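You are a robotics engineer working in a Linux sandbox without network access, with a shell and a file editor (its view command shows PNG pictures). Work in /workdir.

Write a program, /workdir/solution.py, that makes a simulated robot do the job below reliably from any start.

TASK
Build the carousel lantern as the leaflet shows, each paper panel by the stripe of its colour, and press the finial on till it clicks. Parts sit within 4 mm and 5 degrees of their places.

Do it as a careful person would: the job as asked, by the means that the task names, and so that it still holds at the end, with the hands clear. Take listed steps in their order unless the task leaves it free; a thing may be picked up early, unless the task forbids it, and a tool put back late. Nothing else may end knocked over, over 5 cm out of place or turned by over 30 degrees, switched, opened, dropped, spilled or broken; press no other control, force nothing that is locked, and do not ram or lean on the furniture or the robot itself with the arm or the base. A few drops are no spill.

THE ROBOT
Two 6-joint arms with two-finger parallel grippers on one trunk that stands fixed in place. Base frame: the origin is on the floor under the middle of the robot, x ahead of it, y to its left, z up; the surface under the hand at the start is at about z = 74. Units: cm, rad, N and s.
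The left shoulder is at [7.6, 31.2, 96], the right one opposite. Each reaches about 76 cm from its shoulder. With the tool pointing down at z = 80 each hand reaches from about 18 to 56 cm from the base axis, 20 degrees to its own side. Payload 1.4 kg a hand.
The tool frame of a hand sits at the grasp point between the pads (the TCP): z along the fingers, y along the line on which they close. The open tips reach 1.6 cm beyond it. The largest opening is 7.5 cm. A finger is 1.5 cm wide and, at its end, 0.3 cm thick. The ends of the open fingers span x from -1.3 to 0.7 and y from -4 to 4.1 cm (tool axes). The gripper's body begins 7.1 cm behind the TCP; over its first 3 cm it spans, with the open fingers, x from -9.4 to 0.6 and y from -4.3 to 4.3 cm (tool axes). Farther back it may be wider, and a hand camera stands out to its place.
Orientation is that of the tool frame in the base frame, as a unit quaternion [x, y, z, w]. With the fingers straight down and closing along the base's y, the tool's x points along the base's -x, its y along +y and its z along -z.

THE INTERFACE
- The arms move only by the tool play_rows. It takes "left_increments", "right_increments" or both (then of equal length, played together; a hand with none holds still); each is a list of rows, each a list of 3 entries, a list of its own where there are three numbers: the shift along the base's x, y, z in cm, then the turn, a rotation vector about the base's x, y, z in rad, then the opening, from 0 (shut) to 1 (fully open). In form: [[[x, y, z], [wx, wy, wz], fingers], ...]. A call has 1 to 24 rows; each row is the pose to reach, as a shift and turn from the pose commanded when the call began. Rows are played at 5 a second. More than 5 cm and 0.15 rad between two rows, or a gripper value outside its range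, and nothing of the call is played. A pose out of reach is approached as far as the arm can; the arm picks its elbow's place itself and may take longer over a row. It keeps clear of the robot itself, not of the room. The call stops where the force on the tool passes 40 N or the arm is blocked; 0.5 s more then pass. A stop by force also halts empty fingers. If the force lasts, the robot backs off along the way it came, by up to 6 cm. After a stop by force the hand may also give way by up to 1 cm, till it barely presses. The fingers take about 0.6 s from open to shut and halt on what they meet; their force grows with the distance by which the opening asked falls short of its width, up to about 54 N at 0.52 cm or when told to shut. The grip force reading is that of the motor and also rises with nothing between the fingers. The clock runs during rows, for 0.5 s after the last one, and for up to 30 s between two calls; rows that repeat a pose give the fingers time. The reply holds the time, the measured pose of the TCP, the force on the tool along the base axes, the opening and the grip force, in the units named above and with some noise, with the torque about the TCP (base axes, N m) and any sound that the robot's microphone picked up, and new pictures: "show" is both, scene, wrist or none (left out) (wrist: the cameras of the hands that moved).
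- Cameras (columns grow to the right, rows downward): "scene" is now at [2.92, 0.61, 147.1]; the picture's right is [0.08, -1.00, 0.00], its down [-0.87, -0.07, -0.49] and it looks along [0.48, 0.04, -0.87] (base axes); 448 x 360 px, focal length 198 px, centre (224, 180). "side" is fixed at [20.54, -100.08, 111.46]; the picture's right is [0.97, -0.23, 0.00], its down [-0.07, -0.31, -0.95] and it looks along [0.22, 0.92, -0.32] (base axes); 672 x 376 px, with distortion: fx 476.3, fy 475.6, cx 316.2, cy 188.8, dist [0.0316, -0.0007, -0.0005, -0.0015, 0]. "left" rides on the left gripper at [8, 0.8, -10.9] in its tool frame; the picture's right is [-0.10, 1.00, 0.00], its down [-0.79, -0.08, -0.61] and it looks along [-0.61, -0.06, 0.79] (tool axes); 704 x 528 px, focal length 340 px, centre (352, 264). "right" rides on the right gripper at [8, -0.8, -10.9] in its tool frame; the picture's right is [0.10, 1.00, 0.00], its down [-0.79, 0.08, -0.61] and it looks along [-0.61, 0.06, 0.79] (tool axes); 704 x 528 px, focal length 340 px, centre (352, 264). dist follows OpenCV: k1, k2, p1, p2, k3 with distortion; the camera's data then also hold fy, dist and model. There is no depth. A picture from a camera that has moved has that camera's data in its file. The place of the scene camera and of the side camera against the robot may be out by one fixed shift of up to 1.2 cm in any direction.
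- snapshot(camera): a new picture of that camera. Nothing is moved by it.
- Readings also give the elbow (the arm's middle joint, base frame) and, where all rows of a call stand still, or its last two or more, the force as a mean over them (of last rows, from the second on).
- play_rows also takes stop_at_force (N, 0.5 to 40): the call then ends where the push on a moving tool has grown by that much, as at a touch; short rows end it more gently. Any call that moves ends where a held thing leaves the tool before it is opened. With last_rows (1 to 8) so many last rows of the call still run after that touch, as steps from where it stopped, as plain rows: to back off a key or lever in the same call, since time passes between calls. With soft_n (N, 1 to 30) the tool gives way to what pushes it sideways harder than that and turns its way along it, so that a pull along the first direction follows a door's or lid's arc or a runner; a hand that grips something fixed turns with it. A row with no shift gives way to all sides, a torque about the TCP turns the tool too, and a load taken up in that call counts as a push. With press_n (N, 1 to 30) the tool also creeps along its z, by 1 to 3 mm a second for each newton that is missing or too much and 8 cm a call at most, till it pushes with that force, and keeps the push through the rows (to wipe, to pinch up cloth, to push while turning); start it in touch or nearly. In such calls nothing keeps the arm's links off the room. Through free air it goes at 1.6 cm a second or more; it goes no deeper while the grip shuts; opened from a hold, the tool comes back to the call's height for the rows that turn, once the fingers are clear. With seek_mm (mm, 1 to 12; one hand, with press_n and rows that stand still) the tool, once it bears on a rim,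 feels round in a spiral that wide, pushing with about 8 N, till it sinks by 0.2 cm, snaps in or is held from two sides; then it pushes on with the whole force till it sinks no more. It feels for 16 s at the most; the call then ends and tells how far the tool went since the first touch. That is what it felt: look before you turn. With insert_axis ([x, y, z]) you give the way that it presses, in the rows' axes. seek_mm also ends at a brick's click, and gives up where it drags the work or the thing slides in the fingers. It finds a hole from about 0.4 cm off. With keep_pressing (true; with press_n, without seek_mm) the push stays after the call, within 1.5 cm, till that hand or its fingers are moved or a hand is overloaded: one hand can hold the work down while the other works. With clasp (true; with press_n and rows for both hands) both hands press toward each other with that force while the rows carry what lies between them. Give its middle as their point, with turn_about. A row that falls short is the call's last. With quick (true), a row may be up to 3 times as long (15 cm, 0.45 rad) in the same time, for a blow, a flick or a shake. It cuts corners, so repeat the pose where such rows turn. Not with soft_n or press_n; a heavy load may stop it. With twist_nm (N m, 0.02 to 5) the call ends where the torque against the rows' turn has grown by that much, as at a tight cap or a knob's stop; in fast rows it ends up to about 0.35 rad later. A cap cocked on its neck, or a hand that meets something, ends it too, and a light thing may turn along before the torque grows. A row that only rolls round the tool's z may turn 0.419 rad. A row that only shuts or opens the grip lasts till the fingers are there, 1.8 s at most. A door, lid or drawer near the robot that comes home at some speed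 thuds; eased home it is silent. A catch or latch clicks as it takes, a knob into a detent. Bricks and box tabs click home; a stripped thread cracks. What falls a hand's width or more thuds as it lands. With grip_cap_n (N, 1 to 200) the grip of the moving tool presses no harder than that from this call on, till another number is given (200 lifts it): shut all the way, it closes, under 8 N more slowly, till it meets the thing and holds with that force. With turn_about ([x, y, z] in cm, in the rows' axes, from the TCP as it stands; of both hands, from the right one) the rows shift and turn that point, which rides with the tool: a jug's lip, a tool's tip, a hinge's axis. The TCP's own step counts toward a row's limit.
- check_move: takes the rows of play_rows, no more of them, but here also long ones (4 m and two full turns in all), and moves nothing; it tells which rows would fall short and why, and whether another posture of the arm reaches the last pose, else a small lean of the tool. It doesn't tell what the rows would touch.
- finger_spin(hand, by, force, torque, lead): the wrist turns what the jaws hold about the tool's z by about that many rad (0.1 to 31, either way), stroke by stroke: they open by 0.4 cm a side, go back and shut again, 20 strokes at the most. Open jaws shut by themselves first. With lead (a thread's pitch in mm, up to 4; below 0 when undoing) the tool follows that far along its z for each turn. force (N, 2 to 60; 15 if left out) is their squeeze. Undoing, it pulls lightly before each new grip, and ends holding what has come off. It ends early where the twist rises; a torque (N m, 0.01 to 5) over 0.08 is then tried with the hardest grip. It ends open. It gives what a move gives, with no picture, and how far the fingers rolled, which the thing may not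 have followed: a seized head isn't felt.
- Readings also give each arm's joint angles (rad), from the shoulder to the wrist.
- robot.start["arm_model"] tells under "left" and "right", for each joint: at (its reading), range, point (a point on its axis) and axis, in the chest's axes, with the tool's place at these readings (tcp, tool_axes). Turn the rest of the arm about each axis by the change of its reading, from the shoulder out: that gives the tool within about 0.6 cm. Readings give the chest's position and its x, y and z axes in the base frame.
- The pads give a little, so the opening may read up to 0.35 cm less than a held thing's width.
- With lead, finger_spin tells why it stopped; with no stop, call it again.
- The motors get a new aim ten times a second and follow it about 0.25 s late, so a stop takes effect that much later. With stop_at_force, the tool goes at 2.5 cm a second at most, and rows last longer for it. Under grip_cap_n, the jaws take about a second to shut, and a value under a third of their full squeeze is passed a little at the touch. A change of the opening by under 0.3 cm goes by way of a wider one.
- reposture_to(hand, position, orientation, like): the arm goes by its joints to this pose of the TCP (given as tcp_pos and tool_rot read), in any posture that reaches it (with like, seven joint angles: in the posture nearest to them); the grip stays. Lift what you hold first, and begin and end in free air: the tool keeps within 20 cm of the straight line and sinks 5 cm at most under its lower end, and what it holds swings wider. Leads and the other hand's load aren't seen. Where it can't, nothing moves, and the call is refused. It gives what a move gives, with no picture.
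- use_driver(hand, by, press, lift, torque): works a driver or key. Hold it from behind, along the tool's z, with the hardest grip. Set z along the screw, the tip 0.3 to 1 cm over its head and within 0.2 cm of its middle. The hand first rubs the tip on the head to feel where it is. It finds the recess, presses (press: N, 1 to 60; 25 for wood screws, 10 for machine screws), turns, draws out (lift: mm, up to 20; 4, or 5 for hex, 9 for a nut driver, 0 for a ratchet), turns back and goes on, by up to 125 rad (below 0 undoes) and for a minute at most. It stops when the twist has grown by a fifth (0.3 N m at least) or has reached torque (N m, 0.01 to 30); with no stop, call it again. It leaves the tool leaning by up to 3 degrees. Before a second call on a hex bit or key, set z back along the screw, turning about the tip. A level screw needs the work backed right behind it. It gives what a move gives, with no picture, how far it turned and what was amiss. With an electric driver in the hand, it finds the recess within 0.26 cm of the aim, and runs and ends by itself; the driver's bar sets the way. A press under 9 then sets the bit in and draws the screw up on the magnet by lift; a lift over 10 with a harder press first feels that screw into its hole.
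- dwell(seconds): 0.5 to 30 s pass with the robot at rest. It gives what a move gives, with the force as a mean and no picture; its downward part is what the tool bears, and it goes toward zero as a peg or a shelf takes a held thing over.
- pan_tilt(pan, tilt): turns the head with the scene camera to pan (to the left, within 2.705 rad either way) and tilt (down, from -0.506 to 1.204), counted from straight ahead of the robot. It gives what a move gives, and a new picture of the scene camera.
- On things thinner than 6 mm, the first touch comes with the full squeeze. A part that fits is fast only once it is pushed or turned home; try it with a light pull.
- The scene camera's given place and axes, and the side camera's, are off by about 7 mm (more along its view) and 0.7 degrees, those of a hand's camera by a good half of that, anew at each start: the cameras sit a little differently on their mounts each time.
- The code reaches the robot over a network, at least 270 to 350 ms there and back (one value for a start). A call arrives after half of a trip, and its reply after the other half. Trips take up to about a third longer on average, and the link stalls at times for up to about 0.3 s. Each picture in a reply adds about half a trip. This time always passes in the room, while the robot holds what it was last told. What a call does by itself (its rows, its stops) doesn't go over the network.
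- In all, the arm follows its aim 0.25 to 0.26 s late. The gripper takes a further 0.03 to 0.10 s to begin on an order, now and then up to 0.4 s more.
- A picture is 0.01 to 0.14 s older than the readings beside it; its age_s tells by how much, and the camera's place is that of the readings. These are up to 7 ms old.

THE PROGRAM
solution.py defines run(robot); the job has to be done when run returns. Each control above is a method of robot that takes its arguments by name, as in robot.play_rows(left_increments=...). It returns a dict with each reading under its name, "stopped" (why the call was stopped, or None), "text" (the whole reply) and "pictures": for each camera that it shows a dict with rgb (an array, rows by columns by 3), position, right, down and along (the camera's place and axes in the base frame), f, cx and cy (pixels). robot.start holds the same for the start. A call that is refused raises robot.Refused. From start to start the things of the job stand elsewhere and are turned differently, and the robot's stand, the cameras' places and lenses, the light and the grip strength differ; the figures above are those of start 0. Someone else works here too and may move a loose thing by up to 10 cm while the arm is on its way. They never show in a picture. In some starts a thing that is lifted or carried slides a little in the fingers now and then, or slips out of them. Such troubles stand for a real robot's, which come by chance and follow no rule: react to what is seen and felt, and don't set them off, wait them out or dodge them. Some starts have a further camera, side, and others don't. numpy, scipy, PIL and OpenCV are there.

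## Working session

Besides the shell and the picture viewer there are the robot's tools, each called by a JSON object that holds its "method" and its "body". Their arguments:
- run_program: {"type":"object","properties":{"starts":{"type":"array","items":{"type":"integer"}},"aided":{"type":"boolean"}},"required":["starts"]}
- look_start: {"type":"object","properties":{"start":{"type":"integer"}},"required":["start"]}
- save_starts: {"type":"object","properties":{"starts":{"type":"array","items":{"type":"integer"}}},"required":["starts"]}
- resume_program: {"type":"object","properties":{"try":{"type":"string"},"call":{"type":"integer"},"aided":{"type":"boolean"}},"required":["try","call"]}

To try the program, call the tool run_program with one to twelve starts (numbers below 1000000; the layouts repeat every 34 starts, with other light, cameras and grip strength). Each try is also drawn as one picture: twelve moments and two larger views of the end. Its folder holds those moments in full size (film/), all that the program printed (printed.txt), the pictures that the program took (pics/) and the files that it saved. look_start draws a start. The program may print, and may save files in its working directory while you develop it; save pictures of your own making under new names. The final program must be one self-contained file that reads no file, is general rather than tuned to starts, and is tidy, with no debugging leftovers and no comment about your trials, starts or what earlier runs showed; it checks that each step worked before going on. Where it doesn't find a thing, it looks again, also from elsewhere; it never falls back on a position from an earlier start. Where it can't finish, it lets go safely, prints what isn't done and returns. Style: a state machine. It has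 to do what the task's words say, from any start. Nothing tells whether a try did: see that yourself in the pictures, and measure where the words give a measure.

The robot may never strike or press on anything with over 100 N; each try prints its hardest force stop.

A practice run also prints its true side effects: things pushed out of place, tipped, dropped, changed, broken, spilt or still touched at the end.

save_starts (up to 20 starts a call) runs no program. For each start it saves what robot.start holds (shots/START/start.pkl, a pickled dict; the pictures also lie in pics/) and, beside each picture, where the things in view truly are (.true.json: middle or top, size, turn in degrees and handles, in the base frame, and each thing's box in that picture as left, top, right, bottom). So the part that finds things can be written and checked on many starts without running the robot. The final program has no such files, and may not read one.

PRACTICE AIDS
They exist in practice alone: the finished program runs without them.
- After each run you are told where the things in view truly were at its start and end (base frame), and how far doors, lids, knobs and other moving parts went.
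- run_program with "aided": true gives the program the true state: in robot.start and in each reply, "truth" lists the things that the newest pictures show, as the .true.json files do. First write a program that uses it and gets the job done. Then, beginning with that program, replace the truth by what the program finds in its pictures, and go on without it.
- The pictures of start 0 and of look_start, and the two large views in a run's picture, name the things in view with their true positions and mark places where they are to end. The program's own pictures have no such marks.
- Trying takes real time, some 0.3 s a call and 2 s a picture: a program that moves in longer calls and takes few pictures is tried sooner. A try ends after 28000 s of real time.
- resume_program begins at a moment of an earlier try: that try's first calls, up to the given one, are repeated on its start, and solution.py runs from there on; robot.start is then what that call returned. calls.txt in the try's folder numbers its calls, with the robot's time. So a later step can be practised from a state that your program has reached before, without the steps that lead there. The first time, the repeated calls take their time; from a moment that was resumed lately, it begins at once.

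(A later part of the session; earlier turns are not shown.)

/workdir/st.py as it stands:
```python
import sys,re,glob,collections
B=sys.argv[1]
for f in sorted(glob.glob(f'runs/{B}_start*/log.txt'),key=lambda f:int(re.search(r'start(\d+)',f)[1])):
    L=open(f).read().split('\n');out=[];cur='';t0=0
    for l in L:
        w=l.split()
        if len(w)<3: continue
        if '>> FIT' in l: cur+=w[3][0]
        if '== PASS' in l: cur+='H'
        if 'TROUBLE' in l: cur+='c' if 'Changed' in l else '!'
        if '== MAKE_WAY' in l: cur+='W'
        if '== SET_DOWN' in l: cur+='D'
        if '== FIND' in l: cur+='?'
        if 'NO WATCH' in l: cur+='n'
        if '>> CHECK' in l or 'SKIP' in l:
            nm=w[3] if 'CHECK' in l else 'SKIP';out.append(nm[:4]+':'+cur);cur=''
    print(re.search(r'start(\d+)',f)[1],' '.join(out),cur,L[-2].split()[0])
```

{"method": "run_program", "body": {"starts": [6,9,11,13,15,16,17,19,20,21,22,24]}}

```text
start 6: the program ran to its end; ended at 1397 s after 772 calls; force stops 0; side effects: none; picture: runs/015_start6/film.png
truly, at the start (base frame, cm): lantern base middle [41.7, -4.2, 75.4], turned 90.0 degrees; grooved post middle [37.8, 20.5, 83.0], turned -90.0 degrees; grooved post middle [43.6, 20.5, 83.0], turned -90.0 degrees; grooved post middle [49.4, 20.5, 83.0], turned -90.0 degrees; grooved post middle [55.2, 20.5, 83.0], turned -90.0 degrees; green paper panel middle [38.0, 33.0, 81.2], turned -90.0 degrees; red paper panel middle [43.8, 33.0, 81.2], turned -90.0 degrees; blue paper panel middle [49.6, 33.0, 81.2], turned -90.0 degrees; yellow paper panel middle [55.4, 33.0, 81.2], turned -90.0 degrees; tea light middle [31.8, 21.7, 74.9], turned -57.0 degrees; tea light middle [71.8, 18.1, 74.9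], turned 37.0 degrees; bamboo spindle middle [55.2, 13.0, 80.4], turned -90.0 degrees; carp carousel middle [53.5, -22.6, 77.2], turned -157.0 degrees; top frame middle [46.8, -49.6, 76.6], turned -23.0 degrees; lotus finial middle [34.8, -26.2, 76.8], turned -35.0 degrees; bamboo board middle [46.5, 24.5, 75.6], turned -90.0 degrees
truly, at the end (base frame, cm): lantern base middle [41.7, -4.2, 75.4], turned 90.0 degrees; grooved post middle [48.8, -11.2, 83.1], turned 90.0 degrees; grooved post middle [48.7, 2.8, 83.0], turned -180.0 degrees; grooved post middle [34.7, -11.2, 83.0], turned 0.0 degrees; grooved post middle [34.7, 2.8, 83.1], turned -90.0 degrees; green paper panel middle [34.7, -4.3, 83.2], turned 90.0 degrees; red paper panel middle [48.7, -4.2, 83.2], turned 90.0 degrees; blue paper panel middle [41.8, -11.3, 83.2], turned 180.0 degrees; yellow paper panel middle [41.8, 2.8, 83.2], turned -180.0 degrees; tea light middle [41.8, -0.5, 77.1], turned -33.0 degrees; tea light middle [41.8, -7.9, 77.1], turned -30.0 degrees; bamboo spindle middle [41.7, -4.2, 80.4], turned 176.0 degrees; carp carousel middle [41.7, -4.2, 85.3], turned 156.0 degrees; top frame middle [41.7, -4.3, 90.7], turned 0.0 degrees; lotus finial middle [41.7, -4.3, 92.7], turned -35.0 degrees; bamboo board middle [43.4, -37.1, 77.3], turned -100.0 degrees
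The lantern is built and the finial has clicked.

start 9: the program ran to its end; ended at 1282 s after 693 calls; force stops 0; side effects: none; picture: runs/015_start9/film.png
truly, at the start (base frame, cm): lantern base middle [36.1, -7.5, 75.4], turned 164.0 degrees; grooved post middle [32.8, 20.5, 83.0], turned -90.0 degrees; grooved post middle [38.6, 20.5, 83.0], turned -90.0 degrees; grooved post middle [44.4, 20.5, 83.0], turned -90.0 degrees; grooved post middle [50.2, 20.5, 83.0], turned -90.0 degrees; green paper panel middle [33.0, 33.0, 81.2], turned -90.0 degrees; red paper panel middle [38.8, 33.0, 81.2], turned -90.0 degrees; blue paper panel middle [44.6, 33.0, 81.2], turned -90.0 degrees; yellow paper panel middle [50.4, 33.0, 81.2], turned -90.0 degrees; tea light middle [25.4, 34.3, 74.9], turned 56.0 degrees; tea light middle [29.2, 27.8, 75.7], turned -178.0 degrees; bamboo spindle middle [50.2, 13.0, 80.4], turned -90.0 degrees; carp carousel middle [46.2, -28.8, 79.9], turned -94.0 degrees; top frame middle [34.4, -50.0, 76.6], turned -123.0 degrees; lotus finial middle [31.4, -23.3, 76.8], turned -32.0 degrees; bamboo board middle [41.5, 24.5, 75.6], turned -90.0 degrees
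truly, at the end (base frame, cm): lantern base middle [36.1, -7.5, 75.4], turned 164.0 degrees; grooved post middle [40.9, -16.1, 83.1], turned 74.0 degrees; grooved post middle [44.7, -2.6, 83.0], turned 164.0 degrees; grooved post middle [27.4, -12.3, 83.0], turned -16.0 degrees; grooved post middle [31.2, 1.2, 83.1], turned -106.0 degrees; green paper panel middle [34.2, -14.2, 83.2], turned 164.0 degrees; red paper panel middle [38.0, -0.7, 83.2], turned 164.0 degrees; blue paper panel middle [42.8, -9.3, 83.2], turned 74.0 degrees; yellow paper panel middle [29.3, -5.5, 83.2], turned 74.0 degrees; tea light middle [39.6, -8.5, 77.1], turned -96.0 degrees; tea light middle [32.6, -6.6, 77.1], turned 147.0 degrees; bamboo spindle middle [36.1, -7.5, 80.4], turned -121.0 degrees; carp carousel middle [36.1, -7.5, 85.3], turned -154.0 degrees; top frame middle [36.0, -7.4, 90.7], turned -16.0 degrees; lotus finial middle [36.0, -7.4, 92.7], turned 43.0 degrees; bamboo board middle [40.9, -38.9, 77.3], turned -94.0 degrees
The lantern is built and the finial has clicked.

start 11: the program ran to its end; ended at 2168 s after 1241 calls; force stops 0; side effects: none; picture: runs/015_start11/film.png
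truly, at the start (base frame, cm): lantern base middle [43.1, -10.2, 75.4], turned -99.0 degrees; grooved post middle [32.8, 15.5, 83.0], turned -90.0 degrees; grooved post middle [38.6, 15.5, 83.0], turned -90.0 degrees; grooved post middle [44.4, 15.5, 83.0], turned -90.0 degrees; grooved post middle [50.2, 15.5, 83.0], turned -90.0 degrees; green paper panel middle [33.0, 28.0, 81.2], turned -90.0 degrees; red paper panel middle [38.8, 28.0, 81.2], turned -90.0 degrees; blue paper panel middle [44.6, 28.0, 81.2], turned -90.0 degrees; yellow paper panel middle [50.4, 28.0, 81.2], turned -90.0 degrees; tea light middle [28.2, 15.5, 75.4], turned 176.0 degrees; tea light middle [56.6, 20.4, 74.9], turned -56.0 degrees; bamboo spindle middle [50.2, 8.0, 80.4], turned -90.0 degrees; carp carousel middle [51.8, -34.0, 77.6], turned -95.0 degrees; top frame middle [36.2, -53.3, 76.6], turned 49.0 degrees; lotus finial middle [31.1, -34.3, 76.8], turned -18.0 degrees; bamboo board middle [40.4, -41.9, 77.3], turned -95.0 degrees
truly, at the end (base frame, cm): lantern base middle [43.2, -10.2, 75.4], turned -99.0 degrees; grooved post middle [49.0, -18.2, 83.1], turned 80.0 degrees; grooved post middle [51.2, -4.4, 83.0], turned 171.0 degrees; grooved post middle [35.1, -16.0, 83.0], turned -8.0 degrees; grooved post middle [37.3, -2.1, 83.1], turned -99.0 degrees; green paper panel middle [50.1, -11.2, 83.2], turned -99.0 degrees; red paper panel middle [36.3, -9.0, 83.2], turned -99.0 degrees; blue paper panel middle [44.3, -3.2, 83.2], turned -9.0 degrees; yellow paper panel middle [46.6, 24.3, 77.5], turned -48.0 degrees; tea light middle [42.5, -13.8, 77.1], turned -22.0 degrees; tea light middle [43.6, -6.6, 77.1], turned 113.0 degrees; bamboo spindle middle [43.1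, -10.2, 80.4], turned -159.0 degrees; carp carousel middle [43.1, -10.2, 85.3], turned -106.0 degrees; top frame middle [43.2, -10.1, 90.7], turned 171.0 degrees; lotus finial middle [43.2, -10.1, 92.7], turned 81.0 degrees; bamboo board middle [40.4, -41.9, 77.3], turned -95.0 degrees
Not done: yellow panel (the finial is not seen where it was).

start 13: the program ran to its end; ended at 1660 s after 909 calls; force stops 0; side effects: none; picture: runs/015_start13/film.png
truly, at the start (base frame, cm): lantern base middle [45.2, -3.0, 75.4], turned -103.0 degrees; grooved post middle [42.8, 25.5, 83.0], turned -90.0 degrees; grooved post middle [48.6, 25.5, 83.0], turned -90.0 degrees; grooved post middle [54.4, 25.5, 83.0], turned -90.0 degrees; grooved post middle [60.2, 25.5, 83.0], turned -90.0 degrees; green paper panel middle [43.0, 38.0, 81.2], turned -90.0 degrees; red paper panel middle [48.8, 38.0, 81.2], turned -90.0 degrees; blue paper panel middle [54.6, 38.0, 81.2], turned -90.0 degrees; yellow paper panel middle [60.4, 38.0, 81.2], turned -90.0 degrees; tea light middle [46.7, 19.0, 75.7], turned 81.0 degrees; tea light middle [65.5, 3.8, 74.9], turned 177.0 degrees; bamboo spindle middle [60.2, 18.0, 80.4], turned -90.0 degrees; carp carousel middle [55.5, -24.0, 79.9], turned -88.0 degrees; top frame middle [50.9, -47.9, 76.4], turned 29.0 degrees; lotus finial middle [46.8, -27.3, 76.8], turned -159.0 degrees; bamboo board middle [51.5, 29.5, 75.6], turned -90.0 degrees
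truly, at the end (base frame, cm): lantern base middle [45.2, -3.0, 75.4], turned -103.0 degrees; grooved post middle [50.5, -11.4, 83.0], turned 77.0 degrees; grooved post middle [53.6, 2.2, 83.0], turned 167.0 degrees; grooved post middle [36.8, -8.2, 83.0], turned -13.0 degrees; grooved post middle [40.0, 5.4, 83.0], turned -103.0 degrees; green paper panel middle [52.1, -4.6, 83.2], turned 77.0 degrees; red paper panel middle [38.4, -1.4, 83.2], turned 77.0 degrees; blue paper panel middle [46.8, 3.8, 83.2], turned 167.0 degrees; yellow paper panel middle [43.7, -9.8, 83.2], turned 167.0 degrees; tea light middle [44.5, -6.6, 77.1], turned 13.0 degrees; tea light middle [48.7, -0.9, 77.7], turned -145.0 degrees; bamboo spindle middle [45.2, -3.0, 80.4], turned -43.0 degrees; carp carousel middle [45.3, -3.1, 85.3], turned -87.0 degrees; top frame middle [45.3, -3.0, 90.7], turned 77.0 degrees; lotus finial middle [45.3, -3.0, 92.7], turned -82.0 degrees; bamboo board middle [51.2, -34.6, 77.3], turned -88.0 degrees
Not done: tea light 1 (the left arm finds no way).

start 15: the program ran to its end; ended at 1609 s after 901 calls; force stops 0; side effects: none; picture: runs/015_start15/film.png
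truly, at the start (base frame, cm): lantern base middle [49.5, -6.0, 75.4], turned -89.0 degrees; grooved post middle [37.8, 20.5, 83.0], turned -90.0 degrees; grooved post middle [43.6, 20.5, 83.0], turned -90.0 degrees; grooved post middle [49.4, 20.5, 83.0], turned -90.0 degrees; grooved post middle [55.2, 20.5, 83.0], turned -90.0 degrees; green paper panel middle [38.0, 33.0, 81.2], turned -90.0 degrees; red paper panel middle [43.8, 33.0, 81.2], turned -90.0 degrees; blue paper panel middle [49.6, 33.0, 81.2], turned -90.0 degrees; yellow paper panel middle [55.4, 33.0, 81.2], turned -90.0 degrees; tea light middle [32.1, -9.6, 74.9], turned -6.0 degrees; tea light middle [30.9, 12.6, 74.9], turned -48.0 degrees; bamboo spindle middle [55.2, 13.0, 80.4], turned -90.0 degrees; carp carousel middle [56.2, -27.4, 77.8], turned -102.0 degrees; top frame middle [46.0, -47.9, 76.6], turned 174.0 degrees; lotus finial middle [38.7, -19.9, 76.0], turned -96.0 degrees; bamboo board middle [47.0, -38.8, 77.3], turned -91.0 degrees
truly, at the end (base frame, cm): lantern base middle [45.7, -6.0, 75.4], turned -87.0 degrees; grooved post middle [53.1, -12.6, 83.0], turned 93.0 degrees; grooved post middle [52.3, 1.4, 83.0], turned -177.0 degrees; grooved post middle [39.1, -13.3, 83.1], turned 3.0 degrees; grooved post middle [38.3, 0.7, 83.1], turned -87.0 degrees; green paper panel middle [52.7, -5.6, 83.2], turned -87.0 degrees; red paper panel middle [38.7, -6.3, 83.2], turned 93.0 degrees; blue paper panel middle [45.3, 1.0, 83.2], turned -177.0 degrees; yellow paper panel middle [55.4, 32.3, 81.2], turned -89.0 degrees; tea light middle [45.6, -2.4, 77.1], turned -12.0 degrees; tea light middle [46.0, -9.5, 77.1], turned -55.0 degrees; bamboo spindle middle [45.7,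 -6.0, 80.4], turned -165.0 degrees; carp carousel middle [45.7, -6.0, 85.3], turned -97.0 degrees; top frame middle [45.7, -5.9, 90.7], turned -87.0 degrees; lotus finial middle [39.3, -19.8, 76.0], turned -93.0 degrees; bamboo board middle [47.0, -38.8, 77.3], turned -91.0 degrees
Not done: yellow panel, finial (the right arm was stopped on its way).

start 16: the program ran to its end; ended at 1161 s after 651 calls; force stops 0; side effects: none; picture: runs/015_start16/film.png
truly, at the start (base frame, cm): lantern base middle [34.3, 2.8, 75.4], turned 88.0 degrees; grooved post middle [32.8, 30.5, 83.0], turned -90.0 degrees; grooved post middle [38.6, 30.5, 83.0], turned -90.0 degrees; grooved post middle [44.4, 30.5, 83.0], turned -90.0 degrees; grooved post middle [50.2, 30.5, 83.0], turned -90.0 degrees; green paper panel middle [33.0, 43.0, 81.2], turned -90.0 degrees; red paper panel middle [38.8, 43.0, 81.2], turned -90.0 degrees; blue paper panel middle [44.6, 43.0, 81.2], turned -90.0 degrees; yellow paper panel middle [50.4, 43.0, 81.2], turned -90.0 degrees; tea light middle [26.0, 17.6, 74.9], turned -171.0 degrees; tea light middle [24.6, 30.5, 74.9], turned 151.0 degrees; bamboo spindle middle [50.2, 23.0, 80.4], turned -90.0 degrees; carp carousel middle [50.9, -9.0, 77.2], turned -2.0 degrees; top frame middle [36.7, -36.0, 76.6], turned 98.0 degrees; lotus finial middle [32.9, -20.8, 76.8], turned -32.0 degrees; bamboo board middle [41.5, -28.5, 77.3], turned -90.0 degrees
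truly, at the end (base frame, cm): lantern base middle [34.3, 2.8, 75.4], turned 88.0 degrees; grooved post middle [41.1, -4.5, 83.1], turned 88.0 degrees; grooved post middle [41.6, 9.5, 83.0], turned 178.0 degrees; grooved post middle [27.0, -3.9, 83.0], turned -2.0 degrees; grooved post middle [27.6, 10.1, 83.1], turned -92.0 degrees; green paper panel middle [27.3, 3.1, 83.2], turned 88.0 degrees; red paper panel middle [41.3, 2.6, 83.2], turned 88.0 degrees; blue paper panel middle [34.0, -4.2, 83.2], turned 178.0 degrees; yellow paper panel middle [34.6, 9.8, 83.2], turned 178.0 degrees; tea light middle [34.1, -0.7, 77.1], turned 1.0 degrees; tea light middle [34.3, 6.4, 77.1], turned -114.0 degrees; bamboo spindle middle [34.3, 2.8, 80.4], turned 177.0 degrees; carp carousel middle [34.3, 2.8, 85.3], turned -18.0 degrees; top frame middle [34.4, 2.8, 90.7], turned -92.0 degrees; lotus finial middle [34.4, 2.8, 92.7], turned 6.0 degrees; bamboo board middle [41.5, 34.5, 75.6], turned -90.0 degrees
The lantern is built and the finial has clicked.

start 17: the program ran to its end; ended at 1350 s after 750 calls; force stops 0; side effects: none; picture: runs/015_start17/film.png
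truly, at the start (base frame, cm): lantern base middle [40.0, -11.7, 75.4], turned -166.0 degrees; grooved post middle [37.8, 15.5, 83.0], turned -90.0 degrees; grooved post middle [43.6, 15.5, 83.0], turned -90.0 degrees; grooved post middle [49.4, 15.5, 83.0], turned -90.0 degrees; grooved post middle [55.2, 15.5, 83.0], turned -90.0 degrees; green paper panel middle [38.0, 28.0, 81.2], turned -90.0 degrees; red paper panel middle [43.8, 28.0, 81.2], turned -90.0 degrees; blue paper panel middle [49.6, 28.0, 81.2], turned -90.0 degrees; yellow paper panel middle [55.4, 28.0, 81.2], turned -90.0 degrees; tea light middle [56.4, -14.7, 74.9], turned -69.0 degrees; tea light middle [30.2, 13.2, 74.9], turned -37.0 degrees; bamboo spindle middle [55.2, 8.0, 80.4], turned -90.0 degrees; carp carousel middle [50.0, -31.8, 79.9], turned -89.0 degrees; top frame middle [38.4, -49.4, 76.6], turned -24.0 degrees; lotus finial middle [35.5, -31.2, 76.8], turned -111.0 degrees; bamboo board middle [45.6, -42.4, 77.3], turned -89.0 degrees
truly, at the end (base frame, cm): lantern base middle [40.0, -11.7, 75.4], turned -166.0 degrees; grooved post middle [48.5, -16.8, 83.1], turned 105.0 degrees; grooved post middle [45.1, -3.2, 83.0], turned -166.0 degrees; grooved post middle [34.9, -20.1, 83.1], turned 14.0 degrees; grooved post middle [31.5, -6.5, 83.1], turned -76.0 degrees; green paper panel middle [41.7, -18.4, 83.2], turned -166.0 degrees; red paper panel middle [38.3, -4.8, 83.2], turned 14.0 degrees; blue paper panel middle [46.8, -10.0, 83.2], turned -76.0 degrees; yellow paper panel middle [33.2, -13.3, 83.2], turned -76.0 degrees; tea light middle [43.6, -10.9, 77.1], turned -133.0 degrees; tea light middle [36.5, -12.6, 77.1], turned -70.0 degrees; bamboo spindle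 middle [40.0, -11.6, 80.4], turned -91.0 degrees; carp carousel middle [40.0, -11.6, 85.3], turned -148.0 degrees; top frame middle [40.1, -11.7, 90.7], turned 14.0 degrees; lotus finial middle [40.1, -11.7, 92.7], turned -96.0 degrees; bamboo board middle [45.6, -42.4, 77.3], turned -89.0 degrees
The lantern is built and the finial has clicked.

start 19: the program ran to its end; ended at 1580 s after 784 calls; force stops 0; side effects: none; picture: runs/015_start19/film.png
truly, at the start (base frame, cm): lantern base middle [41.4, -13.8, 75.4], turned 177.0 degrees; grooved post middle [38.8, 13.7, 83.0], turned -78.0 degrees; grooved post middle [44.4, 14.9, 83.0], turned -78.0 degrees; grooved post middle [50.1, 16.1, 83.0], turned -78.0 degrees; grooved post middle [55.8, 17.3, 83.0], turned -78.0 degrees; green paper panel middle [36.3, 26.0, 81.2], turned -78.0 degrees; red paper panel middle [42.0, 27.2, 81.2], turned -78.0 degrees; blue paper panel middle [47.7, 28.4, 81.2], turned -78.0 degrees; yellow paper panel middle [53.3, 29.6, 81.2], turned -78.0 degrees; tea light middle [33.1, 16.8, 75.4], turned -146.0 degrees; tea light middle [64.1, 15.3, 74.9], turned 138.0 degrees; bamboo spindle middle [57.3, 10.0, 80.4], turned -78.0 degrees; carp carousel middle [50.5, -34.6, 79.9], turned -95.0 degrees; top frame middle [48.6, -58.1, 76.4], turned 7.0 degrees; lotus finial middle [35.0, -35.2, 76.8], turned -153.0 degrees; bamboo board middle [46.4, 19.5, 75.6], turned -78.0 degrees
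truly, at the end (base frame, cm): lantern base middle [41.4, -13.8, 75.4], turned 177.0 degrees; grooved post middle [48.0, -21.3, 83.1], turned 87.0 degrees; grooved post middle [48.8, -7.2, 83.0], turned 177.0 degrees; grooved post middle [34.0, -20.4, 83.0], turned -5.0 degrees; grooved post middle [34.8, -6.4, 83.1], turned -93.0 degrees; green paper panel middle [41.0, -20.8, 83.2], turned 176.0 degrees; red paper panel middle [41.8, -6.8, 83.2], turned -3.0 degrees; blue paper panel middle [48.4, -14.3, 83.2], turned -93.0 degrees; yellow paper panel middle [34.4, -13.4, 83.2], turned -93.0 degrees; tea light middle [37.8, -13.6, 77.1], turned 40.0 degrees; tea light middle [45.1, -14.1, 77.1], turned -173.0 degrees; bamboo spindle middle [41.4, -13.8, 80.4], turned -109.0 degrees; carp carousel middle [41.4, -13.9, 85.3], turned -158.0 degrees; top frame middle [41.4, -13.8, 90.7], turned 87.0 degrees; lotus finial middle [41.4, -13.8, 92.7], turned 101.0 degrees; bamboo board middle [45.0, -44.6, 77.3], turned -95.0 degrees
The lantern is built and the finial has clicked.

start 20: the program ran to its end; ended at 1164 s after 645 calls; force stops 0; side effects: none; picture: runs/015_start20/film.png
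truly, at the start (base frame, cm): lantern base middle [44.0, -14.1, 75.4], turned -94.0 degrees; grooved post middle [32.8, 15.5, 83.0], turned -90.0 degrees; grooved post middle [38.6, 15.5, 83.0], turned -90.0 degrees; grooved post middle [44.4, 15.5, 83.0], turned -90.0 degrees; grooved post middle [50.2, 15.5, 83.0], turned -90.0 degrees; green paper panel middle [33.0, 28.0, 81.2], turned -90.0 degrees; red paper panel middle [38.8, 28.0, 81.2], turned -90.0 degrees; blue paper panel middle [44.6, 28.0, 81.2], turned -90.0 degrees; yellow paper panel middle [50.4, 28.0, 81.2], turned -90.0 degrees; tea light middle [24.8, -18.5, 74.9], turned 158.0 degrees; tea light middle [25.2, 25.9, 74.9], turned 104.0 degrees; bamboo spindle middle [50.2, 8.0, 80.4], turned -90.0 degrees; carp carousel middle [46.0, -33.0, 79.9], turned -90.0 degrees; top frame middle [39.0, -53.8, 76.6], turned 47.0 degrees; lotus finial middle [25.0, -30.1, 76.0], turned 112.0 degrees; bamboo board middle [41.5, -43.5, 77.3], turned -90.0 degrees
truly, at the end (base frame, cm): lantern base middle [44.0, -14.1, 75.4], turned -94.0 degrees; grooved post middle [50.5, -21.6, 83.0], turned 86.0 degrees; grooved post middle [51.5, -7.6, 83.1], turned 176.0 degrees; grooved post middle [36.5, -20.6, 83.1], turned -4.0 degrees; grooved post middle [37.5, -6.6, 83.0], turned -94.0 degrees; green paper panel middle [51.0, -14.6, 83.2], turned -94.0 degrees; red paper panel middle [37.0, -13.6, 83.2], turned -94.0 degrees; blue paper panel middle [44.5, -7.2, 83.2], turned 176.0 degrees; yellow paper panel middle [43.5, -21.1, 83.2], turned -4.0 degrees; tea light middle [24.8, -18.5, 74.9], turned 158.0 degrees; tea light middle [25.2, 25.9, 74.9], turned 104.0 degrees; bamboo spindle middle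 [44.0, -14.1, 80.4], turned -139.0 degrees; carp carousel middle [44.0, -14.1, 85.3], turned -93.0 degrees; top frame middle [44.1, -14.2, 90.7], turned 176.0 degrees; lotus finial middle [44.1, -14.2, 92.7], turned 41.0 degrees; bamboo board middle [41.5, -43.5, 77.3], turned -90.0 degrees
Not done: tea light 1, tea light 2 (the left arm was stopped on its way).

start 21: the program ran to its end; ended at 1642 s after 947 calls; force stops 0; side effects: none; picture: runs/015_start21/film.png
truly, at the start (base frame, cm): lantern base middle [32.8, -1.7, 75.4], turned -70.0 degrees; grooved post middle [27.8, 25.5, 83.0], turned -90.0 degrees; grooved post middle [33.6, 25.5, 83.0], turned -90.0 degrees; grooved post middle [39.4, 25.5, 83.0], turned -90.0 degrees; grooved post middle [45.2, 25.5, 83.0], turned -90.0 degrees; green paper panel middle [28.0, 38.0, 81.2], turned -90.0 degrees; red paper panel middle [33.8, 38.0, 81.2], turned -90.0 degrees; blue paper panel middle [39.6, 38.0, 81.2], turned -90.0 degrees; yellow paper panel middle [45.4, 38.0, 81.2], turned -90.0 degrees; tea light middle [20.5, 30.6, 74.9], turned -17.0 degrees; tea light middle [60.2, 41.6, 74.9], turned 102.0 degrees; bamboo spindle middle [45.2, 18.0, 80.4], turned -90.0 degrees; carp carousel middle [42.8, -22.7, 79.9], turned -90.0 degrees; top frame middle [37.0, -49.0, 76.2], turned -157.0 degrees; lotus finial middle [21.3, -20.1, 76.0], turned 112.0 degrees; bamboo board middle [36.5, 29.5, 75.6], turned -90.0 degrees
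truly, at the end (base frame, cm): lantern base middle [32.8, -1.7, 75.4], turned -70.0 degrees; grooved post middle [41.8, -5.9, 83.0], turned 110.0 degrees; grooved post middle [28.6, -10.6, 83.1], turned 20.0 degrees; grooved post middle [37.1, 7.3, 83.1], turned -160.0 degrees; grooved post middle [23.8, 2.6, 83.0], turned -70.0 degrees; green paper panel middle [39.4, 0.7, 83.2], turned 110.0 degrees; red paper panel middle [26.2, -4.0, 83.2], turned 110.0 degrees; blue paper panel middle [30.5, 4.9, 83.2], turned -160.0 degrees; yellow paper panel middle [35.2, -8.3, 83.2], turned -160.0 degrees; tea light middle [31.6, 1.6, 77.1], turned 94.0 degrees; tea light middle [34.1, -5.2, 77.1], turned -70.0 degrees; bamboo spindle middle [32.8, -1.7, 80.4], turned 174.0 degrees; carp carousel middle [32.8, -1.7, 85.3], turned -68.0 degrees; top frame middle [32.8, -1.6, 90.7], turned -160.0 degrees; lotus finial middle [32.8, -1.6, 92.7], turned 36.0 degrees; bamboo board middle [35.9, 29.2, 75.6], turned -83.0 degrees
truly, parts that move: socket breaker turns from -28 (shut) to 28 (open) degrees: 28 at the start, 28 to 28 on the way, 28 at the end
The lantern is built and the finial has clicked.

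start 22: the program ran to its end; ended at 1911 s after 1089 calls; force stops 1, the hardest at 40 N; side effects: none; picture: runs/015_start22/film.png
truly, at the start (base frame, cm): lantern base middle [48.9, -5.4, 75.4], turned -85.0 degrees; grooved post middle [37.8, 20.5, 83.0], turned -90.0 degrees; grooved post middle [43.6, 20.5, 83.0], turned -90.0 degrees; grooved post middle [49.4, 20.5, 83.0], turned -90.0 degrees; grooved post middle [55.2, 20.5, 83.0], turned -90.0 degrees; green paper panel middle [38.0, 33.0, 81.2], turned -90.0 degrees; red paper panel middle [43.8, 33.0, 81.2], turned -90.0 degrees; blue paper panel middle [49.6, 33.0, 81.2], turned -90.0 degrees; yellow paper panel middle [55.4, 33.0, 81.2], turned -90.0 degrees; tea light middle [30.2, 18.7, 74.9], turned 161.0 degrees; tea light middle [73.6, 37.7, 74.9], turned -114.0 degrees; bamboo spindle middle [55.2, 13.0, 80.4], turned -90.0 degrees; carp carousel middle [53.1, -23.7, 77.8], turned -14.0 degrees; top frame middle [50.6, -50.2, 76.3], turned -97.0 degrees; lotus finial middle [43.7, -21.9, 76.8], turned -79.0 degrees; bamboo board middle [44.4, -36.4, 77.3], turned -86.0 degrees
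truly, at the end (base frame, cm): lantern base middle [44.7, -5.8, 75.4], turned -85.0 degrees; grooved post middle [52.2, -12.2, 83.0], turned 94.0 degrees; grooved post middle [51.1, 1.8, 83.1], turned -175.0 degrees; grooved post middle [38.2, -13.3, 83.1], turned 5.0 degrees; grooved post middle [37.1, 0.7, 83.0], turned -85.0 degrees; green paper panel middle [51.7, -5.2, 83.2], turned -85.0 degrees; red paper panel middle [37.7, -6.3, 83.2], turned 95.0 degrees; blue paper panel middle [44.2, 1.2, 83.2], turned -175.0 degrees; yellow paper panel middle [45.3, -12.7, 83.2], turned 5.0 degrees; tea light middle [44.5, -2.2, 77.1], turned -137.0 degrees; tea light middle [45.1, -9.3, 77.1], turned -122.0 degrees; bamboo spindle middle [44.7, -5.8, 80.4], turned -156.0 degrees; carp carousel middle [44.7, -5.9, 85.3], turned -10.0 degrees; top frame middle [44.7, -5.8, 90.7], turned 4.0 degrees; lotus finial middle [44.7, -5.8, 92.7], turned -44.0 degrees; bamboo board middle [44.4, -36.4, 77.3], turned -86.0 degrees
The lantern is built and the finial has clicked.

start 24: the program ran to its end; ended at 2881 s after 1231 calls; force stops 0; side effects: none; picture: runs/015_start24/film.png
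truly, at the start (base frame, cm): lantern base middle [53.1, -16.9, 75.4], turned -106.0 degrees; grooved post middle [42.8, 10.5, 83.0], turned -90.0 degrees; grooved post middle [48.6, 10.5, 83.0], turned -90.0 degrees; grooved post middle [54.4, 10.5, 83.0], turned -90.0 degrees; grooved post middle [60.2, 10.5, 83.0], turned -90.0 degrees; green paper panel middle [43.0, 23.0, 81.2], turned -90.0 degrees; red paper panel middle [48.8, 23.0, 81.2], turned -90.0 degrees; blue paper panel middle [54.6, 23.0, 81.2], turned -90.0 degrees; yellow paper panel middle [60.4, 23.0, 81.2], turned -90.0 degrees; tea light middle [69.7, 19.7, 74.9], turned -95.0 degrees; tea light middle [46.1, 37.2, 74.9], turned 123.0 degrees; bamboo spindle middle [60.2, 3.0, 80.4], turned -90.0 degrees; carp carousel middle [47.0, -41.5, 77.6], turned -168.0 degrees; top frame middle [45.9, -62.3, 76.5], turned -144.0 degrees; lotus finial middle [37.8, -39.0, 76.8], turned -111.0 degrees; bamboo board middle [51.5, 14.5, 75.6], turned -90.0 degrees
truly, at the end (base frame, cm): lantern base middle [49.0, -17.3, 75.4], turned -108.0 degrees; grooved post middle [53.5, -26.0, 83.0], turned 72.0 degrees; grooved post middle [57.8, -12.7, 83.0], turned 162.0 degrees; grooved post middle [40.2, -21.8, 83.1], turned -18.0 degrees; grooved post middle [44.4, -8.5, 83.1], turned -108.0 degrees; green paper panel middle [55.7, -19.3, 83.2], turned -108.0 degrees; red paper panel middle [42.3, -15.2, 83.2], turned -107.0 degrees; blue paper panel middle [51.2, -10.6, 83.2], turned 162.0 degrees; yellow paper panel middle [46.9, -23.9, 83.2], turned 162.0 degrees; tea light middle [48.0, -20.7, 77.1], turned -98.0 degrees; bamboo spindle middle [49.0, -17.3, 80.4], turned -53.0 degrees; carp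 carousel middle [49.0, -17.2, 85.3], turned 177.0 degrees; top frame middle [49.0, -17.3, 90.7], turned -107.0 degrees; lotus finial middle [37.8, -39.0, 76.8], turned -111.0 degrees; bamboo board middle [50.1, -49.4, 77.3], turned -90.0 degrees
Not done: finial (the finial is not found).
```

```bash
cd /workdir; ls runs | tail -14; python st.py 015
```

```text
014_start5
014_start7
015_start11
015_start13
015_start15
015_start16
015_start17
015_start19
015_start20
015_start21
015_start22
015_start24
015_start6
015_start9
6 tea:??p tea:p spin:s caro:p post:Hs post:s post:sslss post:s gree:p red:p blue:p yell:!Wp top:p fini:p  1397
9 tea:???!p tea:p spin:s caro:p post:Hs post:s post:s post:s gree:p red:p blue:Hp yell:p top:p fini:p  1281
11 tea:???p tea:p!cD?p tea:!p tea:!p spin:s caro:p post:Hs post:s post:s post:s gree:pr red:prp blue:p SKIP:p!cprpspr!pcp!p!pr!p!p! top:p fini:!?p  2168
13 tea:?p SKIP:pspsps!D!D!D! spin:ss caro:p post:Hs post:s post:s post:s gree:Hp red:p blue:p yell:Wpr top:p fini:p  1660
15 tea:?p tea:p spin:s caro:p post:Hs post:s post:s post:s gree:Hp red:p blue:p SKIP:!Wpr!pr!!!!! top:p SKIP:!?!!?!!!!  1609
16 tea:?p tea:p spin:s caro:p post:s post:s post:s post:s gree:p red:p blue:p yell:p top:p fini:p  1161
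17 tea:?p tea:ps spin:s caro:p post:s post:s post:HHs post:ss gree:p red:p blue:p yell:Wp top:p fini:p  1350
19 tea:???p tea:!p spin:s caro:p post:s post:s post:s post:s gree:p red:p blue:Hp yell:prp top:p fini:p  1580
20 SKIP:?!??!?!?!?!?!?! SKIP:?!?!?!?!?!?!?! spin:s caro:p post:Hs post:s post:s post:s gree:p red:p blue:p yell:Hp top:p fini:p  1164
21 tea:???p tea:Wp spin:cs caro:p post:s post:s post:s post:s gree:p red:pr blue:p yell:p top:cp fini:pspsps!pspsps!psps  1641
22 tea:??p tea:WD!D?!cp spin:s caro:p post:Hs post:s post:ss post:s gree:p!p!p!prps red:cp blue:cp yell:HHpr top:p fini:p  1911
24 tea:???p tea:Wp spin:cs caro:ps post:HHs post:s post:s post:s gree:prp red:pr blue:cpr yell:Wcpr!HHp top:!!?n!pspsp SKIP:?!?!?!  2881
```

```bash
cd /workdir && grep -n -E "==|TROUBLE|NOTE|find|FOUND|pick" runs/015_start20/log.txt | cut -c1-260 | head -60
```

```text
1:   0 == SURVEY None cpu 0.88
7:   9     FOUND base 0.92 -0.30 True mm[440.5 -159.4 768.0] deg[-0.0 -0.0 -4.4]
10:   9     FOUND rack 0.87 -0.25 True mm[416.8 177.9 748.0] deg[0.0 -0.0 0.1]
13:   9     FOUND leaflet 0.96 -0.31 True mm[590.8 -129.9 739.9] deg[-1.2 29.4 3.7]
16:   9     FOUND table 0.99 -0.59 True mm[608.8 -140.5 740.0] deg[-0.0 -0.0 -0.7]
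21:   9     FOUND tray 0.80 -0.18 True mm[411.5 -447.8 748.0] deg[0.0 -0.0 -0.0]
24:   9     FOUND top frame 0.99 -0.37 True mm[384.5 -551.4 758.4] deg[-0.2 -0.2 -43.3]
32:  28     FOUND tea light 1 0.99 -0.23 False mm[245.4 -192.7 740.0] deg[-0.0 -0.1 -0.1]
38:  28     FOUND carousel 0.93 -0.31 True mm[457.0 -339.8 805.8] deg[0.1 0.3 -0.0]
47:  28     FOUND finial 0.97 -0.42 False mm[247.1 -307.8 740.0] deg[-0.0 -0.1 0.6]
54:  34     FOUND tea light 1 0.96 -0.20 True mm[245.2 -193.0 740.0] deg[-0.1 -0.0 -1.7]
61:  34     FOUND finial 0.96 -0.40 False mm[248.0 -307.3 740.1] deg[-0.0 -0.0 -0.6]
69:  39     FOUND tea light 2 0.77 -0.01 False mm[585.8 -30.0 740.0] deg[0.0 0.0 0.2]
75:  39     FOUND finial 0.91 -0.26 False mm[248.8 -305.4 740.0] deg[0.0 -0.0 1.2]
112:  70     FOUND tea light 2 0.90 -0.14 False mm[251.7 256.1 740.0] deg[0.0 0.0 -0.8]
120:  70 == CHOOSE None cpu 21.40
121:  70 == FIND tea light 1 cpu 21.40
122:  70 find tea light 2 [25.2 25.6 74.9]
124:  75 NOTE call 22 play_rows ["left hand out of reach, approached as far as the arm can: row 10 (row 10: the arm would meet the robot's body; short by 0.3 cm and 0.0 rad)"] None
125:  75 TROUBLE Trouble('the left arm was stopped on its way')
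126:  75 == RECOVER tea light 1 cpu 22.10
127:  75 == CHOOSE tea light 1 cpu 22.11
128:  75 == FIND tea light 1 cpu 22.11
129:  75 find finial [ 24.9 -30.5  75.7]
142:  80     FOUND finial 0.60 -0.04 True mm[248.8 -305.1 740.0] deg[-0.0 -0.0 -5.0]
143:  80 == CHOOSE tea light 1 cpu 25.43
144:  80 == FIND tea light 1 cpu 25.43
145:  80 find tea light 2 [25.2 25.6 74.9]
147:  85 NOTE call 26 play_rows ["left hand out of reach, approached as far as the arm can: row 1 (row 1: the arm would meet the robot's body; short by 0.5 cm and 0.052 rad)"] None
148:  86 TROUBLE Trouble('the left arm was stopped on its way')
149:  86 == RECOVER tea light 1 cpu 26.32
150:  86 == CHOOSE tea light 1 cpu 26.32
151:  86 == FIND tea light 1 cpu 26.32
152:  86 find tea light 2 [25.2 25.6 74.9]
154:  88 NOTE call 28 play_rows ["left hand out of reach, approached as far as the arm can: row 1 (row 1: the arm would meet the robot's body; short by 0.8 cm and 0.035 rad)"] None
155:  89 TROUBLE Trouble('the left arm was stopped on its way')
156:  89 == RECOVER tea light 1 cpu 27.09
157:  89 == CHOOSE tea light 1 cpu 27.09
158:  89 == FIND tea light 1 cpu 27.09
159:  89 find tea light 2 [25.2 25.6 74.9]
161:  91 NOTE call 30 play_rows ["left hand out of reach, approached as far as the arm can: row 1 (row 1: the arm would meet the robot's body; short by 0.7 cm and 0.035 rad)"] None
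162:  92 TROUBLE Trouble('the left arm was stopped on its way')
163:  92 == RECOVER tea light 1 cpu 27.74
164:  92 == CHOOSE tea light 1 cpu 27.75
165:  92 == FIND tea light 1 cpu 27.75
166:  92 find tea light 2 [25.2 25.6 74.9]
168:  94 NOTE call 32 play_rows ["left hand out of reach, approached as far as the arm can: row 1 (row 1: the arm would meet the robot's body; short by 0.7 cm and 0.035 rad)"] None
169:  95 TROUBLE Trouble('the left arm was stopped on its way')
170:  95 == RECOVER tea light 1 cpu 28.54
171:  95 == CHOOSE tea light 1 cpu 28.54
172:  95 == FIND tea light 1 cpu 28.54
173:  95 find tea light 2 [25.2 25.6 74.9]
175:  97 NOTE call 34 play_rows ["left hand out of reach, approached as far as the arm can: row 1 (row 1: the arm would meet the robot's body; short by 0.7 cm and 0.035 rad)"] None
176:  98 TROUBLE Trouble('the left arm was stopped on its way')
177:  98 == RECOVER tea light 1 cpu 29.29
178:  98 == CHOOSE tea light 1 cpu 29.30
179:  98 == FIND tea light 1 cpu 29.30
180:  98 find tea light 2 [25.2 25.6 74.9]
182: 100 NOTE call 36 play_rows ["left hand out of reach, approached as far as the arm can: row 1 (row 1: the arm would meet the robot's body; short by 0.6 cm and 0.035 rad)"] None
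183: 101 TROUBLE Trouble('the left arm was stopped on its way')
```

```bash
cd /workdir && grep -h "NOTE" runs/015_start*/log.txt | sed -E 's/^ *[0-9]+ NOTE call [0-9]+ //; s/[0-9]+(\.[0-9]+)?/N/g' | cut -c1-200 | sort | uniq -c | sort -rn | head -30; for s in 6 9 11 13 15 16 17 19 20 21 22 24; do echo "== $s"; grep -h TROUBLE runs/015_start$s/log.txt | cut -c1-110 | uniq -f1 -c | head -24; done
```

```text
    563 play_rows ['stops so far: N, the hardest at N N'] None
     14 play_rows ["left hand out of reach, approached as far as the arm can: row N (row N: the arm would meet the robot's body; short by N cm and N rad)"] None
      9 play_rows ['heard: snap'] None
      3 play_rows ['right hand out of reach, approached as far as the arm can: row N (row N: the arm would meet the other arm; short by N cm and N rad)'] None
      1 reposture_to ['stops so far: N, the hardest at N N'] None
      1 play_rows ['stops so far: N, the hardest at N N', 'stopped in row N (left hand): the force on the tool passed its limit at N N (the readings are from after the stop); the commanded pose is now the mea
      1 play_rows ['stopped in row N (right hand): the held thing left the tool; the commanded pose is now the measured one'] stopped in row N (right hand): the held thing left the tool; the commanded pose is
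      1 play_rows ['left hand out of reach, approached as far as the arm can: row N (row N: the arm would meet the other arm; short by N cm and N rad)'] None
      1 play_rows ['heard: snap', 'stops so far: N, the hardest at N N'] None
      1 play_rows ["right hand out of reach, approached as far as the arm can: row N (row N: the arm can't take that pose from this posture; short by N cm and N rad)", 'stops so far: N, the hardest at N N'] N
      1 play_rows ["left hand out of reach, approached as far as the arm can: row N (row N: the arm can't take that pose from this posture; short by N cm and N rad)"] None
== 6
      1 1106 TROUBLE Trouble('the hand does not get to the yellow panel')
== 9
      1  138 TROUBLE Trouble('the fingers do not get round the tea light 2')
== 11
      1  258 TROUBLE Trouble('the tea light 2 sticks on its way down')
      1  281 TROUBLE Changed('the tea light 2 has slid in the fingers')
      2  391 TROUBLE Trouble('the tea light 2 does not sit right')
      1 1387 TROUBLE Trouble('the yellow panel sticks on its way down')
      1 1404 TROUBLE Changed('the base has moved')
      1 1590 TROUBLE Trouble('the yellow panel does not go into its place')
      1 1630 TROUBLE Changed('the base has moved')
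      5 1686 TROUBLE Trouble('the yellow panel sticks on its way down')
      1 2080 TROUBLE Trouble('the finial is not seen where it was')
== 13
      1  515 TROUBLE Trouble('the tea light 1 does not go into its place')
      3  522 TROUBLE Trouble('the left arm finds no way')
== 15
      1 1058 TROUBLE Trouble('the hand does not get to the yellow panel')
      1 1236 TROUBLE Trouble('the yellow panel sticks on its way down')
      5 1322 TROUBLE Trouble('the yellow panel cannot be moved on')
      1 1422 TROUBLE Trouble('the finial is not seen where it was')
      1 1443 TROUBLE Trouble('the fingers do not get round the finial')
      1 1448 TROUBLE Trouble('the finial is not seen where it was')
      1 1514 TROUBLE Trouble('the left arm was stopped on its way')
      3 1518 TROUBLE Trouble('the right arm was stopped on its way')
== 16
== 17
== 19
      1  514 TROUBLE Trouble('the hand does not get to the tea light 2')
== 20
     14   75 TROUBLE Trouble('the left arm was stopped on its way')
== 21
      1  323 TROUBLE Changed('the rack has moved')
      1 1076 TROUBLE Changed('the top frame has moved')
      2 1298 TROUBLE Trouble('the finial does not go into its place')
== 22
      1  277 TROUBLE Trouble('the left arm finds no way')
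      1  324 TROUBLE Trouble('the fingers have missed the tea light 1')
      1  334 TROUBLE Changed('the tea light 1 has moved')
      3 1051 TROUBLE Trouble('the green panel cannot be moved on')
      1 1410 TROUBLE Changed('the red panel has slid in the fingers')
      1 1469 TROUBLE Changed('the rack has moved')
== 24
      1  616 TROUBLE Changed('the rack has moved')
      1 1523 TROUBLE Changed('the blue panel has slid in the fingers')
      1 1620 TROUBLE Changed('the rack has moved')
      1 1730 TROUBLE Trouble('the yellow panel sticks on its way down')
      1 1914 TROUBLE Trouble('the right arm was stopped on its way')
      1 1914 TROUBLE Trouble('the top frame has slipped out of the fingers')
      1 2008 TROUBLE Trouble('the left arm was stopped on its way')
      3 2425 TROUBLE Trouble('the finial is not found')
```

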